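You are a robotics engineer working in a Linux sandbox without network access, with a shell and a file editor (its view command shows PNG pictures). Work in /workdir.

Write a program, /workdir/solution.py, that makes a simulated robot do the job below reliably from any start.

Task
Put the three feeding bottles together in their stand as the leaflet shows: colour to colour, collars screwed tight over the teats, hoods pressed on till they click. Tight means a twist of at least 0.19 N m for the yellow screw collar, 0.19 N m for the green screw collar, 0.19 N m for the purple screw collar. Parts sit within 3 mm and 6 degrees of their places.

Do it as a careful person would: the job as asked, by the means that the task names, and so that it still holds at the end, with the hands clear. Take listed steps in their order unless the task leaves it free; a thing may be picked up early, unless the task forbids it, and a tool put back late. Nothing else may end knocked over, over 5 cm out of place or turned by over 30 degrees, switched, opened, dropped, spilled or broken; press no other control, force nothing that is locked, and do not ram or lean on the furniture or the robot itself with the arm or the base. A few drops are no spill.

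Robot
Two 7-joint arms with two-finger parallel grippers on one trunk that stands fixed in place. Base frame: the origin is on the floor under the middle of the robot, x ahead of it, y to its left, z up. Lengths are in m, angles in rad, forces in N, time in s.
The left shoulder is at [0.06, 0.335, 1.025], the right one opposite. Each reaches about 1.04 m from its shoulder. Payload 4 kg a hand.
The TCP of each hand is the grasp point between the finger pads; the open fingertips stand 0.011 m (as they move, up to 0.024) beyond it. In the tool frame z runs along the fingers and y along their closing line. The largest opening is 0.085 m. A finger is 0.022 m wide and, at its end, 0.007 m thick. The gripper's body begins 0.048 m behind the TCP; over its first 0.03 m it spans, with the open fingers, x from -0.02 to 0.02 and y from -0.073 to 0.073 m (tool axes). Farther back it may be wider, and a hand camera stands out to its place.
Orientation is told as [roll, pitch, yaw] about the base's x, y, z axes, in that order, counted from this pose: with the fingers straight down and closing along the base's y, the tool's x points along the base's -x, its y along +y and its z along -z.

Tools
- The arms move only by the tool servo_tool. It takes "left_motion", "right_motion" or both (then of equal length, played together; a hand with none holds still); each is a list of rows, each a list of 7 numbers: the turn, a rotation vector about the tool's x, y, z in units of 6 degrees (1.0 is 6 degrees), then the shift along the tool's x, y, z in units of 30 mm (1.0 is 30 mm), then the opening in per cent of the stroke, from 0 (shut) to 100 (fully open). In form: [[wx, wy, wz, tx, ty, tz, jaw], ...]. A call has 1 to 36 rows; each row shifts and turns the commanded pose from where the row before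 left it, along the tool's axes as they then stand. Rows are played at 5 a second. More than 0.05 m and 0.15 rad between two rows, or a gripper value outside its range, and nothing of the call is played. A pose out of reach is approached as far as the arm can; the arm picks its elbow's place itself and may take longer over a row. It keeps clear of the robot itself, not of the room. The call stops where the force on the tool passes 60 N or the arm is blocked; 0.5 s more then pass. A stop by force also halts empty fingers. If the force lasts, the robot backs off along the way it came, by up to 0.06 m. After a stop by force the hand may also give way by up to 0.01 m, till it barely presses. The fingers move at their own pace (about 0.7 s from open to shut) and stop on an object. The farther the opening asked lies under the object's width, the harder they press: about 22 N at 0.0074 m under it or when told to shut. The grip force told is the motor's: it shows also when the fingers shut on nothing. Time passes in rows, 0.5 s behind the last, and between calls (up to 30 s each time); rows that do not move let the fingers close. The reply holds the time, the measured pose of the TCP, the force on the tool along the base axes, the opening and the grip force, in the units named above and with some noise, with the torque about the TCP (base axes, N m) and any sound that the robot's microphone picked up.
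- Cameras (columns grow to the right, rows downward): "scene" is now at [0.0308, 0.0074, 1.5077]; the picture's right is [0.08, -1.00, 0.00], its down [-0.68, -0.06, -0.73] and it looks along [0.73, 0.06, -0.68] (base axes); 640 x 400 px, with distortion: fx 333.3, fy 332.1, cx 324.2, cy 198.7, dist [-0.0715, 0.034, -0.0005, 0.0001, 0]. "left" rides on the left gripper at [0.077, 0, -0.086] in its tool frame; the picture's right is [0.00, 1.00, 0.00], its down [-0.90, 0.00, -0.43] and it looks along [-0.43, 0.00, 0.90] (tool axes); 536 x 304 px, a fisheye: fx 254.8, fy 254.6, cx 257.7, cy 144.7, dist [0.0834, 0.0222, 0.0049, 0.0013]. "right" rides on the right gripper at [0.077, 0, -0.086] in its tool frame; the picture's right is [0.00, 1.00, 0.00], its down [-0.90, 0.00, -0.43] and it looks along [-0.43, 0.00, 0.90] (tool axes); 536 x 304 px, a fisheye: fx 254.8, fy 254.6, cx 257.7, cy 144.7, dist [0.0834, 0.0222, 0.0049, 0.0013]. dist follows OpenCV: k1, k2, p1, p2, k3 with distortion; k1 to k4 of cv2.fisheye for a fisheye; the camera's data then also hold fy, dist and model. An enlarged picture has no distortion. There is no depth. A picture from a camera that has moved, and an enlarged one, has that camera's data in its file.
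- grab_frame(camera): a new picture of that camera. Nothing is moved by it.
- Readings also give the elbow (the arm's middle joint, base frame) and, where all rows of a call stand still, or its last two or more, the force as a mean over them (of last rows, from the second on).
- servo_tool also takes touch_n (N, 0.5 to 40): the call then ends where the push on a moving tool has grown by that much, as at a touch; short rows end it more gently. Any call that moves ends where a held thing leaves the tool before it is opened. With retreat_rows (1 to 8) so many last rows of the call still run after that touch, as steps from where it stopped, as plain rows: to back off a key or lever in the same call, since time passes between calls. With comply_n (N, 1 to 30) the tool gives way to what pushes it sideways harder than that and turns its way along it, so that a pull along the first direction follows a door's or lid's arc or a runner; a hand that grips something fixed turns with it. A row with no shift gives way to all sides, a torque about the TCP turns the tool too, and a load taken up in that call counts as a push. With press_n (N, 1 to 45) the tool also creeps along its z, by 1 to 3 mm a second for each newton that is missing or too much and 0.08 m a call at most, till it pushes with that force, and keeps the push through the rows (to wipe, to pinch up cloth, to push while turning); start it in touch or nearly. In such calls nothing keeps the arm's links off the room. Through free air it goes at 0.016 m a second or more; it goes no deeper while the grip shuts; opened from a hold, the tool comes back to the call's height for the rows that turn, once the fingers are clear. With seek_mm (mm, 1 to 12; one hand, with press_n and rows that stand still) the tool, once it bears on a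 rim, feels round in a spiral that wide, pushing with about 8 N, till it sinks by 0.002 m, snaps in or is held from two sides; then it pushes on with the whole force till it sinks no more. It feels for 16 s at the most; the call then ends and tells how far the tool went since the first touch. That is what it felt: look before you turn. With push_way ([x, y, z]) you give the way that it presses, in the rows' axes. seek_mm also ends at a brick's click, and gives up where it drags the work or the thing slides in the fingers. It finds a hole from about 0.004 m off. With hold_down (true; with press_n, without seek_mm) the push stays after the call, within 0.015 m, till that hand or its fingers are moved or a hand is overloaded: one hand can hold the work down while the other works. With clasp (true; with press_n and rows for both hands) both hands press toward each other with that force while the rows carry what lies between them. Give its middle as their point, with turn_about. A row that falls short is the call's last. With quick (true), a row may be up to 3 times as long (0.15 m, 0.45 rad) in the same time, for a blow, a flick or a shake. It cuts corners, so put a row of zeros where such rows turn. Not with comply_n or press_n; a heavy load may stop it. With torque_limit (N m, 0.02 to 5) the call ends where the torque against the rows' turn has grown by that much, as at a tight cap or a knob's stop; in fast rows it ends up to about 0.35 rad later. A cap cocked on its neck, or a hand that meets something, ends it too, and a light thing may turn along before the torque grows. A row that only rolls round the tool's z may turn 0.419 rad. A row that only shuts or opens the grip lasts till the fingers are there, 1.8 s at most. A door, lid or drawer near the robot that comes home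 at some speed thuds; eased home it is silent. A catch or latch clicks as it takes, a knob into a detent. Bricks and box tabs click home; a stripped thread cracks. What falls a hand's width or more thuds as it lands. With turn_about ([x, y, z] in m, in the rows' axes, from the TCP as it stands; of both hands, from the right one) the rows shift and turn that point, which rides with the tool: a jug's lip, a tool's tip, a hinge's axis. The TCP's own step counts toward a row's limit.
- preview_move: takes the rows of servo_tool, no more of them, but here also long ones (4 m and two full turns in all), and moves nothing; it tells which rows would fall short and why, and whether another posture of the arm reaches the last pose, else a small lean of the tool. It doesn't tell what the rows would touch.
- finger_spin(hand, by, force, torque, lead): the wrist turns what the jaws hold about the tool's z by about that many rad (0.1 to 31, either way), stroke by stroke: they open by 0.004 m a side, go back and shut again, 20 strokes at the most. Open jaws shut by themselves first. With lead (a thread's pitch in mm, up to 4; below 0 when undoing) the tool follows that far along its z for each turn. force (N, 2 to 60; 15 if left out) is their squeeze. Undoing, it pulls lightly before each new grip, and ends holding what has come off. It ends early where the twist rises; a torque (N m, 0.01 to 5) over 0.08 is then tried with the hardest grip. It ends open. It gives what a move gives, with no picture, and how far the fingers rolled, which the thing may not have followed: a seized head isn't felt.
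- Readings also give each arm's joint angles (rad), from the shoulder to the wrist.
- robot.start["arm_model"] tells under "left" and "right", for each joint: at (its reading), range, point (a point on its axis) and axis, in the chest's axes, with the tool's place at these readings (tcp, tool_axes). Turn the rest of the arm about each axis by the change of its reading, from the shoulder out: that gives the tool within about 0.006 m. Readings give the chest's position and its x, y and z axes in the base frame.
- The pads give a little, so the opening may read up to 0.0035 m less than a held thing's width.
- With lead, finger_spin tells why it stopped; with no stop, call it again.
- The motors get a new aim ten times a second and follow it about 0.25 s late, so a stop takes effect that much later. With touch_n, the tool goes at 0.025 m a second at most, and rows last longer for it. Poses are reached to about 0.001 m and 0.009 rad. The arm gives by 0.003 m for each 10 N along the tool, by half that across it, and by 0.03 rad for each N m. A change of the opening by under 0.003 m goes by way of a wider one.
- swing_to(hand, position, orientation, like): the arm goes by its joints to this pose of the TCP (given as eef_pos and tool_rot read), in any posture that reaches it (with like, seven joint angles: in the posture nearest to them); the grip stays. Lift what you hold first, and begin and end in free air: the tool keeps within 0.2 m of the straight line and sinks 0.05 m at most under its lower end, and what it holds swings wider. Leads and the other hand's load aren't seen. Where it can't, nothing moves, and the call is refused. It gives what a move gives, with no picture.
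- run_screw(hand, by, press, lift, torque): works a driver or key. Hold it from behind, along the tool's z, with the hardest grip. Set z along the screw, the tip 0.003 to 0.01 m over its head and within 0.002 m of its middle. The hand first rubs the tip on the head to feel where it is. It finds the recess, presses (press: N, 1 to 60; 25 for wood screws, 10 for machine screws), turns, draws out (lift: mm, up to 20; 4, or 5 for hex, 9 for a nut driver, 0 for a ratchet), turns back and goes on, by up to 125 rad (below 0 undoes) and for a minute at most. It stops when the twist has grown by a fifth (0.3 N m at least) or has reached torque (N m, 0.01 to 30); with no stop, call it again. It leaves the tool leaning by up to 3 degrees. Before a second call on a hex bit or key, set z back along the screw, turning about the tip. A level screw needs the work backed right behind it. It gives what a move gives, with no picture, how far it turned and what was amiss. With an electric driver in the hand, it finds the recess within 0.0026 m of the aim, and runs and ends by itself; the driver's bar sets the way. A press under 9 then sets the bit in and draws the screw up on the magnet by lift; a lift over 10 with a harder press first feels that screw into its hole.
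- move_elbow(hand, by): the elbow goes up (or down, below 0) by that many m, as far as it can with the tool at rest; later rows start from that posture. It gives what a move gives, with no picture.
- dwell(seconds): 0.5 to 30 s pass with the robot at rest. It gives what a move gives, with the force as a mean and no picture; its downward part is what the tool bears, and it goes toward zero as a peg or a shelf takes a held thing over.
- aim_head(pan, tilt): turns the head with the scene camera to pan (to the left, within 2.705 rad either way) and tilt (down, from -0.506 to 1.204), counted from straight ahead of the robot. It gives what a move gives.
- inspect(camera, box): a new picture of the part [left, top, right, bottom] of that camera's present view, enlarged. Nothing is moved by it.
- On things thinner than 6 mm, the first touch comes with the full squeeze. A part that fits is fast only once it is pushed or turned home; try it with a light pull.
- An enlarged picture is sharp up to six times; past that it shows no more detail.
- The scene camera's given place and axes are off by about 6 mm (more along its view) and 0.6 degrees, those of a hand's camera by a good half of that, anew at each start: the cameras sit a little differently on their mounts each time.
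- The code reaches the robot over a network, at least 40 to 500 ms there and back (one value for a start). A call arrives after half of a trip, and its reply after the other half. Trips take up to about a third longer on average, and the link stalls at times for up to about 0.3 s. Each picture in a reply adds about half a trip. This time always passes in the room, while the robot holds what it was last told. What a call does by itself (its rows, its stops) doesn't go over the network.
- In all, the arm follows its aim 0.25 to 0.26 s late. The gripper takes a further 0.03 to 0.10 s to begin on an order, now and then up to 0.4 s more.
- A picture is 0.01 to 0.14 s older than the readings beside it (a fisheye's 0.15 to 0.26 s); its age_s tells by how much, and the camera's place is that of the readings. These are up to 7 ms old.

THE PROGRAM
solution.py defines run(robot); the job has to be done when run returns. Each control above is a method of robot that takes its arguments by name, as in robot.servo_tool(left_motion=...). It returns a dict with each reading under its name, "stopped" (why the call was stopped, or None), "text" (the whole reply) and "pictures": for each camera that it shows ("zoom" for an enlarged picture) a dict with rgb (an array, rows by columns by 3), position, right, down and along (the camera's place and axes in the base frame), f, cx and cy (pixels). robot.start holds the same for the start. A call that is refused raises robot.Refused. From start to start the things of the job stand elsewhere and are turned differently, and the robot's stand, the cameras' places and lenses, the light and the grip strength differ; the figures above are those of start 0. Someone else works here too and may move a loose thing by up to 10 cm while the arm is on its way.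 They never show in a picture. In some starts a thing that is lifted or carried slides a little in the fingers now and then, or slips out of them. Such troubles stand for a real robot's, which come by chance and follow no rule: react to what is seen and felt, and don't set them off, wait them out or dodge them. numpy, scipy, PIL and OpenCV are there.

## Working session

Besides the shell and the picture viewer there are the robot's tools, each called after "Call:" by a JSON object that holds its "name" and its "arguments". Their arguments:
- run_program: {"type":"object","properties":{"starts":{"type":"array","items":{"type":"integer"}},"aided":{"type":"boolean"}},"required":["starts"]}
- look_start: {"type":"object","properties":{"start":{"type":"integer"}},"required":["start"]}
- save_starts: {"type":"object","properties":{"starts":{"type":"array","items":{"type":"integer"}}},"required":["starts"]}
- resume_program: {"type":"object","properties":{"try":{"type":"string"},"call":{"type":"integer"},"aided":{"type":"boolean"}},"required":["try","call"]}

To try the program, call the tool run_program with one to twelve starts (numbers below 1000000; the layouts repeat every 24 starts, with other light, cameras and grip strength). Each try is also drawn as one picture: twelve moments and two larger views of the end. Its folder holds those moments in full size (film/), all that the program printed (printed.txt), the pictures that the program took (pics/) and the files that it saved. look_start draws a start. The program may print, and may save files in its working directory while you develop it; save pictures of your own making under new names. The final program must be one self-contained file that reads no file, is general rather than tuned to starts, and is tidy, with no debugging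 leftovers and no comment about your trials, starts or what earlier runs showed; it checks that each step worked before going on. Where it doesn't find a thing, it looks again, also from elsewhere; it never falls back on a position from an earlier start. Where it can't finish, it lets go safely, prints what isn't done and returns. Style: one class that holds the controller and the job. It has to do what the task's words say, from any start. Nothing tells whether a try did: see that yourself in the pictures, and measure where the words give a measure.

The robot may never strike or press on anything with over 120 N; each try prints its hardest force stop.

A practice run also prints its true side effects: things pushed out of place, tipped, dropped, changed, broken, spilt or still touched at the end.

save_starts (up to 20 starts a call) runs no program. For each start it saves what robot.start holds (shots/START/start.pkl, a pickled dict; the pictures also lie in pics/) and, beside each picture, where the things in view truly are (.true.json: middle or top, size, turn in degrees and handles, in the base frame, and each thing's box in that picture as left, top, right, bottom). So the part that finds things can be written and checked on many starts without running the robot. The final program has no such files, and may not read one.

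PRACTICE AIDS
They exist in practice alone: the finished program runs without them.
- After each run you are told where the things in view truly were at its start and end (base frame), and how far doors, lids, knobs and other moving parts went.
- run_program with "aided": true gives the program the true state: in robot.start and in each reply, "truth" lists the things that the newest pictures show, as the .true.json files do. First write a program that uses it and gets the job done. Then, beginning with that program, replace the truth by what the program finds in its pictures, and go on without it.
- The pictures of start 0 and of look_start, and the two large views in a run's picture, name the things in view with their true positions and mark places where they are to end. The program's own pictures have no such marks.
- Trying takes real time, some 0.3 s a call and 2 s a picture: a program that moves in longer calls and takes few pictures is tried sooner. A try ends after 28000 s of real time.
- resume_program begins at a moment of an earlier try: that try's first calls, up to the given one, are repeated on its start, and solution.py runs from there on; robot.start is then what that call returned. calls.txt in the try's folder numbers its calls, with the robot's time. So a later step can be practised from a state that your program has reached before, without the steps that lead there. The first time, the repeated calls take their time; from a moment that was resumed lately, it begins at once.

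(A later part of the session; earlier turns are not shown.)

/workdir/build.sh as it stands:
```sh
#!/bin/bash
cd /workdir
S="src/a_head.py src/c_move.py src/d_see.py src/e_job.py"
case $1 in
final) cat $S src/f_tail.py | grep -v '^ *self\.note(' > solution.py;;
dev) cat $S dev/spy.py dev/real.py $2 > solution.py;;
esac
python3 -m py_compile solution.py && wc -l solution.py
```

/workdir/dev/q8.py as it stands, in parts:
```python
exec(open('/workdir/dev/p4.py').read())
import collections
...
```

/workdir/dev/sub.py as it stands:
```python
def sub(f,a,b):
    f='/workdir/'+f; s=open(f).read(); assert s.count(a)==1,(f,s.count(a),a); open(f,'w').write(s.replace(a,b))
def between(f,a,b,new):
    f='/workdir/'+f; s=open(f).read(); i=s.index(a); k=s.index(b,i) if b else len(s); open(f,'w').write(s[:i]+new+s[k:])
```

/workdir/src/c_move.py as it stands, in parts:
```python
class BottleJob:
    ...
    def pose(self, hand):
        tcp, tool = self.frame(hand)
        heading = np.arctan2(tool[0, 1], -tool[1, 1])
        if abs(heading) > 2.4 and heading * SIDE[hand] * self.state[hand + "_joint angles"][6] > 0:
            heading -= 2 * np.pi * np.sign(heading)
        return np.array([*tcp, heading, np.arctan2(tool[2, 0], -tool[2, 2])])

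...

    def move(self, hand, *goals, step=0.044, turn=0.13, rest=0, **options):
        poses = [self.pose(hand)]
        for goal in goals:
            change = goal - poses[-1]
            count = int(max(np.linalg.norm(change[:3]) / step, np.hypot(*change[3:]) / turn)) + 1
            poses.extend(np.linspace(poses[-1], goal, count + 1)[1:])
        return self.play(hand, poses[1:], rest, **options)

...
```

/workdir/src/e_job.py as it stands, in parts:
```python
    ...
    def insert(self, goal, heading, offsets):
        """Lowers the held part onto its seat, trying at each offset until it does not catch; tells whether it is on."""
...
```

Call:
{"name": "run_program", "arguments": {"starts": [1,6,10,11,22], "aided": true}}

```text
start 1: the program ran to its end; ended at 459 s after 206 calls; force stops 0; side effects: none; picture: runs/025_start1/film.png
truly, at the start (base frame, m): bottle stand middle [0.647, -0.034, 0.915], turned -145.0 degrees; yellow feeding bottle middle [0.702, 0.282, 0.958], turned -110.0 degrees; wide teat middle [0.612, 0.368, 0.926], turned -90.0 degrees; green feeding bottle middle [0.702, 0.196, 0.958], turned -90.0 degrees; wide teat middle [0.772, 0.208, 0.922], turned -169.0 degrees; purple feeding bottle middle [0.702, 0.368, 0.958], turned -70.0 degrees; wide teat middle [0.583, 0.489, 0.922], turned 63.0 degrees; yellow screw collar middle [0.63, -0.389, 0.914], turned -85.0 degrees; yellow bottle hood middle [0.704, -0.211, 0.927], turned -85.0 degrees; green screw collar middle [0.616, -0.218, 0.914], turned -85.0 degrees; green bottle hood middle [0.711, -0.297, 0.927], turned -85.0 degrees; purple screw collar middle [0.627, -0.293, 0.914], turned 23.0 degrees; purple bottle hood middle [0.718, -0.382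, 0.927], turned -85.0 degrees; bottle tray middle [0.658, 0.282, 0.906], turned -90.0 degrees; collar tray middle [0.667, -0.3, 0.906], turned -85.0 degrees; clear feeding bottle middle [0.845, 0.21, 0.975], turned -90.0 degrees
truly, at the end (base frame, m): bottle stand middle [0.647, -0.034, 0.915], turned -145.0 degrees; yellow feeding bottle middle [0.702, 0.282, 0.958], turned -110.0 degrees; wide teat middle [0.623, 0.281, 0.926], turned -97.0 degrees; green feeding bottle middle [0.702, 0.196, 0.958], turned -90.0 degrees; wide teat middle [0.772, 0.208, 0.922], turned -169.0 degrees; purple feeding bottle middle [0.702, 0.368, 0.958], turned -70.0 degrees; wide teat middle [0.587, 0.357, 0.918], turned -26.0 degrees; yellow screw collar middle [0.642, -0.447, 0.918], turned 97.0 degrees; yellow bottle hood middle [0.697, -0.199, 0.927], turned -84.0 degrees; green screw collar middle [0.627, -0.135, 0.91], turned -88.0 degrees; green bottle hood middle [0.687, -0.297, 0.927], turned -90.0 degrees; purple screw collar middle [0.633, -0.212, 0.914], turned -8.0 degrees; purple bottle hood middle [0.713, -0.361, 0.927], turned -84.0 degrees; collar tray middle [0.667, -0.3, 0.906], turned -85.0 degrees; orange half middle [0.78, -0.538, 0.922], turned -90.0 degrees; squeezed orange peel middle [0.835, -0.25, 0.913], turned -90.0 degrees
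truly, parts that move: formula water dispenser amount dial turns from 0 (shut) to 110 (open) degrees: 0 at the start, 0 to 0 on the way, 0 at the end; probe thermometer power button slides from 0 (shut) to 2 (open) mm: -0 at the start, -0 to -0 on the way, -0 at the end
DROP collar 0.2 0.044 moved 0.084 z 0.91 tilt 0
DROP hood 0.07 0.012 moved 0.014 z 0.927 tilt 0
DROP teat 0.2 0.044 moved 0.088 z 0.926 tilt 0
DROP hood 0.2 0.012 moved 0.024 z 0.927 tilt 0
DROP hood 0.07 0.012 moved 0.021 z 0.927 tilt 0
DROP collar 0.07 0.012 moved 0.059 z 0.918 tilt 158
DROP teat 0.2 0.044 moved 0.133 z 0.918 tilt 112
DROP collar 0.2 0.044 moved 0.081 z 0.914 tilt 180
clock 458.4 troubles 0

start 6: the program ran to its end; ended at 407 s after 205 calls; force stops 0; side effects: none; picture: runs/025_start6/film.png
truly, at the start (base frame, m): bottle stand middle [0.56, 0.196, 0.915], turned -89.0 degrees; yellow feeding bottle middle [0.601, 0.51, 0.958], turned -6.0 degrees; wide teat middle [0.465, 0.304, 0.922], turned -139.0 degrees; green feeding bottle middle [0.659, 0.15, 0.954], turned 31.0 degrees; wide teat middle [0.522, 0.522, 0.926], turned -173.0 degrees; purple feeding bottle middle [0.555, 0.383, 0.958], turned -169.0 degrees; wide teat middle [0.684, 0.506, 0.922], turned -142.0 degrees; yellow screw collar middle [0.517, -0.181, 0.914], turned -99.0 degrees; yellow bottle hood middle [0.452, 0.128, 0.923], turned -155.0 degrees; green screw collar middle [0.502, -0.005, 0.914], turned -91.0 degrees; green bottle hood middle [0.589, -0.092, 0.927], turned -91.0 degrees; purple screw collar middle [0.501, -0.091, 0.914], turned -91.0 degrees; purple bottle hood middle [0.589, -0.178, 0.927], turned -91.0 degrees; collar tray middle [0.545, -0.092, 0.906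], turned -91.0 degrees; squeezed orange peel middle [0.735, -0.05, 0.913], turned -90.0 degrees; orange half middle [0.68, -0.338, 0.922], turned -90.0 degrees
truly, at the end (base frame, m): bottle stand middle [0.56, 0.196, 0.915], turned -89.0 degrees; yellow feeding bottle middle [0.601, 0.51, 0.958], turned -6.0 degrees; wide teat middle [0.49, 0.235, 0.927], turned -139.0 degrees; green feeding bottle middle [0.659, 0.15, 0.954], turned 31.0 degrees; wide teat middle [0.536, 0.382, 1.034], turned -176.0 degrees; purple feeding bottle middle [0.555, 0.383, 0.958], turned -169.0 degrees; wide teat middle [0.684, 0.506, 0.922], turned -142.0 degrees; yellow screw collar middle [0.522, -0.156, 0.914], turned -94.0 degrees; yellow bottle hood middle [0.465, 0.133, 0.923], turned -154.0 degrees; green screw collar middle [0.51, -0.012, 0.914], turned -82.0 degrees; green bottle hood middle [0.582, -0.073, 0.927], turned -86.0 degrees; purple screw collar middle [0.509, -0.069, 0.914], turned -91.0 degrees; purple bottle hood middle [0.683, -0.063, 0.926], turned 1.0 degrees; orange half middle [0.68, -0.338, 0.922], turned -90.0 degrees; orange half middle [0.68, -0.412, 0.922], turned -90.0 degrees; fruit plate middle [0.68, -0.375, 0.908], turned -90.0 degrees
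truly, parts that move: formula water dispenser amount dial turns from 0 (shut) to 110 (open) degrees: 0 at the start, 0 to 0 on the way, 0 at the end; probe thermometer power button slides from 0 (shut) to 2 (open) mm: -0 at the start, -0 to -0 on the way, -0 at the end; formula water dispenser start button slides from 0 (shut) to 3 (open) mm: -0 at the start, -0 to -0 on the way, -0 at the end
DROP collar 0.2 0.012 moved 0.026 z 0.914 tilt 0
DROP hood 0.07 0.012 moved 0.013 z 0.923 tilt 0
DROP collar 0.07 0.012 moved 0.010 z 0.914 tilt 0
DROP hood 0.07 0.012 moved 0.020 z 0.927 tilt 0
DROP collar 0.07 0.012 moved 0.024 z 0.914 tilt 0
DROP teat 0.2 0.044 moved 0.073 z 0.927 tilt 43
DROP teat 0.2 0.044 moved 0.140 z 1.034 tilt 0
DROP hood 0.2 0.012 moved 0.149 z 0.926 tilt 127
clock 406.9 troubles 0

start 10: the program ran to its end; ended at 423 s after 214 calls; force stops 0; side effects: none; picture: runs/025_start10/film.png
truly, at the start (base frame, m): bottle stand middle [0.61, 0.09, 0.915], turned -90.0 degrees; yellow feeding bottle middle [0.659, 0.375, 0.958], turned -108.0 degrees; wide teat middle [0.566, 0.457, 0.926], turned -88.0 degrees; green feeding bottle middle [0.663, 0.289, 0.958], turned -88.0 degrees; wide teat middle [0.554, 0.646, 0.922], turned -61.0 degrees; purple feeding bottle middle [0.656, 0.461, 0.958], turned -68.0 degrees; wide teat middle [0.55, 0.367, 0.926], turned 11.0 degrees; yellow screw collar middle [0.551, -0.293, 0.914], turned -89.0 degrees; yellow bottle hood middle [0.709, -0.018, 0.923], turned 120.0 degrees; green screw collar middle [0.522, 0.002, 0.91], turned -180.0 degrees; green bottle hood middle [0.638, -0.206, 0.927], turned -89.0 degrees; purple screw collar middle [0.532, -0.121, 0.914], turned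 -18.0 degrees; purple bottle hood middle [0.732, -0.294, 0.923], turned -50.0 degrees; collar tray middle [0.594, -0.206, 0.906], turned -89.0 degrees; bottle tray middle [0.615, 0.373, 0.906], turned -88.0 degrees
truly, at the end (base frame, m): bottle stand middle [0.61, 0.09, 0.915], turned -90.0 degrees; yellow feeding bottle middle [0.659, 0.375, 0.958], turned -108.0 degrees; wide teat middle [0.576, 0.362, 0.926], turned -102.0 degrees; green feeding bottle middle [0.663, 0.289, 0.958], turned -88.0 degrees; wide teat middle [0.558, 0.606, 0.922], turned -60.0 degrees; purple feeding bottle middle [0.656, 0.461, 0.958], turned -68.0 degrees; wide teat middle [0.57, 0.293, 0.926], turned 22.0 degrees; yellow screw collar middle [0.564, -0.214, 0.914], turned -88.0 degrees; yellow bottle hood middle [0.749, -0.002, 0.923], turned 119.0 degrees; green screw collar middle [0.536, 0.014, 0.91], turned 173.0 degrees; green bottle hood middle [0.634, -0.128, 0.927], turned -85.0 degrees; purple screw collar middle [0.532, -0.121, 0.914], turned -18.0 degrees; purple bottle hood middle [0.853, -0.017, 0.923], turned 132.0 degrees; orange half middle [0.73, -0.438, 0.922], turned -90.0 degrees; collar tray middle [0.594, -0.206, 0.906], turned -89.0 degrees; fruit plate middle [0.73, -0.475, 0.908], turned -90.0 degrees
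truly, parts that move: formula water dispenser amount dial turns from 0 (shut) to 110 (open) degrees: 0 at the start, 0 to 0 on the way, 0 at the end; formula water dispenser start button slides from 0 (shut) to 3 (open) mm: -0 at the start, -0 to -0 on the way, -0 at the end; probe thermometer power button slides from 0 (shut) to 2 (open) mm: -0 at the start, -0 to -0 on the way, -0 at the end
DROP collar 0.2 0.044 moved 0.081 z 0.914 tilt 0
DROP teat 0.2 0.044 moved 0.076 z 0.926 tilt 0
DROP teat 0.2 0.044 moved 0.096 z 0.926 tilt 0
DROP hood 0.2 0.044 moved 0.078 z 0.927 tilt 0
DROP hood 0.2 0.044 moved 0.302 z 0.923 tilt 180
DROP collar 0.2 0.012 moved 0.019 z 0.91 tilt 0
DROP hood 0.07 0.012 moved 0.044 z 0.923 tilt 0
DROP teat 0.2 0.012 moved 0.041 z 0.922 tilt 0
clock 423.1 troubles 0

start 11: the program ran to its end; ended at 391 s after 189 calls; force stops 0; side effects: none; picture: runs/025_start11/film.png
truly, at the start (base frame, m): bottle stand middle [0.63, -0.02, 0.915], turned -124.0 degrees; yellow feeding bottle middle [0.652, 0.282, 0.958], turned -110.0 degrees; wide teat middle [0.544, 0.279, 0.926], turned -7.0 degrees; green feeding bottle middle [0.632, 0.192, 0.958], turned -177.0 degrees; wide teat middle [0.735, 0.406, 0.922], turned 0.0 degrees; purple feeding bottle middle [0.647, 0.383, 0.958], turned 136.0 degrees; wide teat middle [0.562, 0.196, 0.926], turned -90.0 degrees; yellow screw collar middle [0.564, -0.388, 0.914], turned -90.0 degrees; yellow bottle hood middle [0.665, -0.226, 0.927], turned 108.0 degrees; green screw collar middle [0.564, -0.216, 0.914], turned -90.0 degrees; green bottle hood middle [0.652, -0.302, 0.927], turned -90.0 degrees; purple screw collar middle [0.554, -0.303, 0.914], turned -163.0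 degrees; purple bottle hood middle [0.733, -0.377, 0.923], turned -114.0 degrees; collar tray middle [0.608, -0.302, 0.906], turned -90.0 degrees; bottle tray middle [0.608, 0.282, 0.906], turned -90.0 degrees; clear feeding bottle middle [0.795, 0.21, 0.975], turned -90.0 degrees
truly, at the end (base frame, m): bottle stand middle [0.63, -0.02, 0.915], turned -124.0 degrees; yellow feeding bottle middle [0.652, 0.282, 0.958], turned -110.0 degrees; wide teat middle [0.551, 0.266, 0.926], turned -8.0 degrees; green feeding bottle middle [0.632, 0.192, 0.958], turned -177.0 degrees; wide teat middle [0.735, 0.406, 0.922], turned 0.0 degrees; purple feeding bottle middle [0.647, 0.383, 0.958], turned 136.0 degrees; wide teat middle [0.569, 0.176, 0.926], turned -103.0 degrees; yellow screw collar middle [0.574, -0.365, 0.914], turned -97.0 degrees; yellow bottle hood middle [0.625, -0.211, 0.927], turned 111.0 degrees; green screw collar middle [0.565, -0.249, 0.914], turned -98.0 degrees; green bottle hood middle [0.652, -0.287, 0.927], turned -91.0 degrees; purple screw collar middle [0.554, -0.303, 0.914], turned -163.0 degrees; purple bottle hood middle [0.829, -0.332, 0.924], turned -38.0 degrees; collar tray middle [0.608, -0.302, 0.906], turned -90.0 degrees; orange half middle [0.73, -0.538, 0.922], turned -90.0 degrees; squeezed orange peel middle [0.785, -0.25, 0.913], turned -90.0 degrees
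truly, parts that move: formula water dispenser amount dial turns from 0 (shut) to 110 (open) degrees: 0 at the start, 0 to 0 on the way, 0 at the end; probe thermometer power button slides from 0 (shut) to 2 (open) mm: -0 at the start, -0 to -0 on the way, -0 at the end
DROP teat 0.07 0.012 moved 0.021 z 0.926 tilt 0
DROP collar 0.2 0.012 moved 0.032 z 0.914 tilt 0
DROP collar 0.2 0.012 moved 0.025 z 0.914 tilt 0
DROP teat 0.07 0.012 moved 0.015 z 0.926 tilt 0
DROP hood 0.2 0.012 moved 0.106 z 0.924 tilt 166
DROP hood 0.07 0.012 moved 0.014 z 0.927 tilt 0
clock 390.5 troubles 0

start 22: the program ran to its end; ended at 429 s after 228 calls; force stops 0; side effects: fb green teat on the floor; picture: runs/025_start22/film.png
truly, at the start (base frame, m): bottle stand middle [0.61, 0.14, 0.915], turned -90.0 degrees; yellow feeding bottle middle [0.642, 0.441, 0.958], turned -113.0 degrees; wide teat middle [0.557, 0.531, 0.926], turned -93.0 degrees; green feeding bottle middle [0.637, 0.355, 0.958], turned -93.0 degrees; wide teat middle [0.52, 0.245, 0.922], turned 79.0 degrees; purple feeding bottle middle [0.647, 0.526, 0.958], turned -73.0 degrees; wide teat middle [0.521, 0.176, 0.922], turned -77.0 degrees; yellow screw collar middle [0.575, -0.176, 0.914], turned 35.0 degrees; yellow bottle hood middle [0.71, 0.234, 0.923], turned -76.0 degrees; green screw collar middle [0.599, -0.05, 0.914], turned -180.0 degrees; green bottle hood middle [0.663, -0.145, 0.927], turned -92.0 degrees; purple screw collar middle [0.705, 0.072, 0.91], turned -72.0 degrees; purple bottle hood middle [0.661, -0.231, 0.927], turned -92.0 degrees; collar tray middle [0.619, -0.144, 0.906], turned -92.0 degrees
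truly, at the end (base frame, m): bottle stand middle [0.61, 0.14, 0.915], turned -90.0 degrees; yellow feeding bottle middle [0.642, 0.441, 0.958], turned -113.0 degrees; wide teat middle [0.567, 0.438, 0.926], turned -97.0 degrees; green feeding bottle middle [0.637, 0.355, 0.958], turned -93.0 degrees; wide teat middle [0.305, 0.313, 0.014], turned -59.0 degrees; purple feeding bottle middle [0.647, 0.526, 0.958], turned -73.0 degrees; wide teat middle [0.537, 0.167, 0.922], turned -27.0 degrees; yellow screw collar middle [0.584, -0.165, 0.914], turned 31.0 degrees; yellow bottle hood middle [0.706, 0.297, 0.923], turned 84.0 degrees; green screw collar middle [0.596, -0.086, 0.914], turned 158.0 degrees; green bottle hood middle [0.656, -0.119, 0.927], turned -93.0 degrees; purple screw collar middle [0.693, 0.101, 0.91], turned -73.0 degrees; purple bottle hood middle [0.657, -0.209, 0.927], turned -91.0 degrees; orange half middle [0.73, -0.388, 0.922], turned -90.0 degrees; orange half middle [0.73, -0.462, 0.922], turned -90.0 degrees; fruit plate middle [0.73, -0.425, 0.908], turned -90.0 degrees
truly, parts that move: formula water dispenser amount dial turns from 0 (shut) to 110 (open) degrees: 0 at the start, 0 to 0 on the way, 0 at the end; formula water dispenser start button slides from 0 (shut) to 3 (open) mm: -0 at the start, -0 to -0 on the way, -0 at the end; probe thermometer power button slides from 0 (shut) to 2 (open) mm: -0 at the start, -0 to -0 on the way, -0 at the end
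DROP teat 0.2 0.044 moved 0.094 z 0.926 tilt 0
DROP collar 0.07 0.012 moved 0.031 z 0.91 tilt 0
DROP collar 0.2 0.044 moved 0.036 z 0.914 tilt 180
DROP hood 0.07 0.012 moved 0.023 z 0.927 tilt 0
DROP hood 0.07 0.012 moved 0.063 z 0.923 tilt 178
DROP collar 0.07 0.012 moved 0.016 z 0.914 tilt 0
DROP hood 0.2 0.012 moved 0.027 z 0.927 tilt 0
DROP teat 0.07 0.012 moved 0.019 z 0.922 tilt 0
DROP teat 0.2 0.044 moved 0.200 z 0.014 tilt 112
clock 429.1 troubles 0
```

```bash
cd /workdir && cat > /tmp/ed4.py <<'E'
import sys; sys.path.insert(0,'/workdir/dev')
from sub import *
f='src/c_move.py'
sub(f,'''    def move(self, hand, *goals, step=0.044, turn=0.13, rest=0, **options):
        poses = [self.pose(hand)]
''','''    def move(self, hand, *goals, step=0.044, rest=0, **options):
        """Takes the hand in straight lines from goal to goal, gently if it carries something."""
        poses, turn = [self.pose(hand)], 0.13
        if self.held and self.held.hand == hand:
            step, turn = min(step, 0.012), 0.07
''')
E
python3 /tmp/ed4.py; ./build.sh dev
```

```text
1436 solution.py
```

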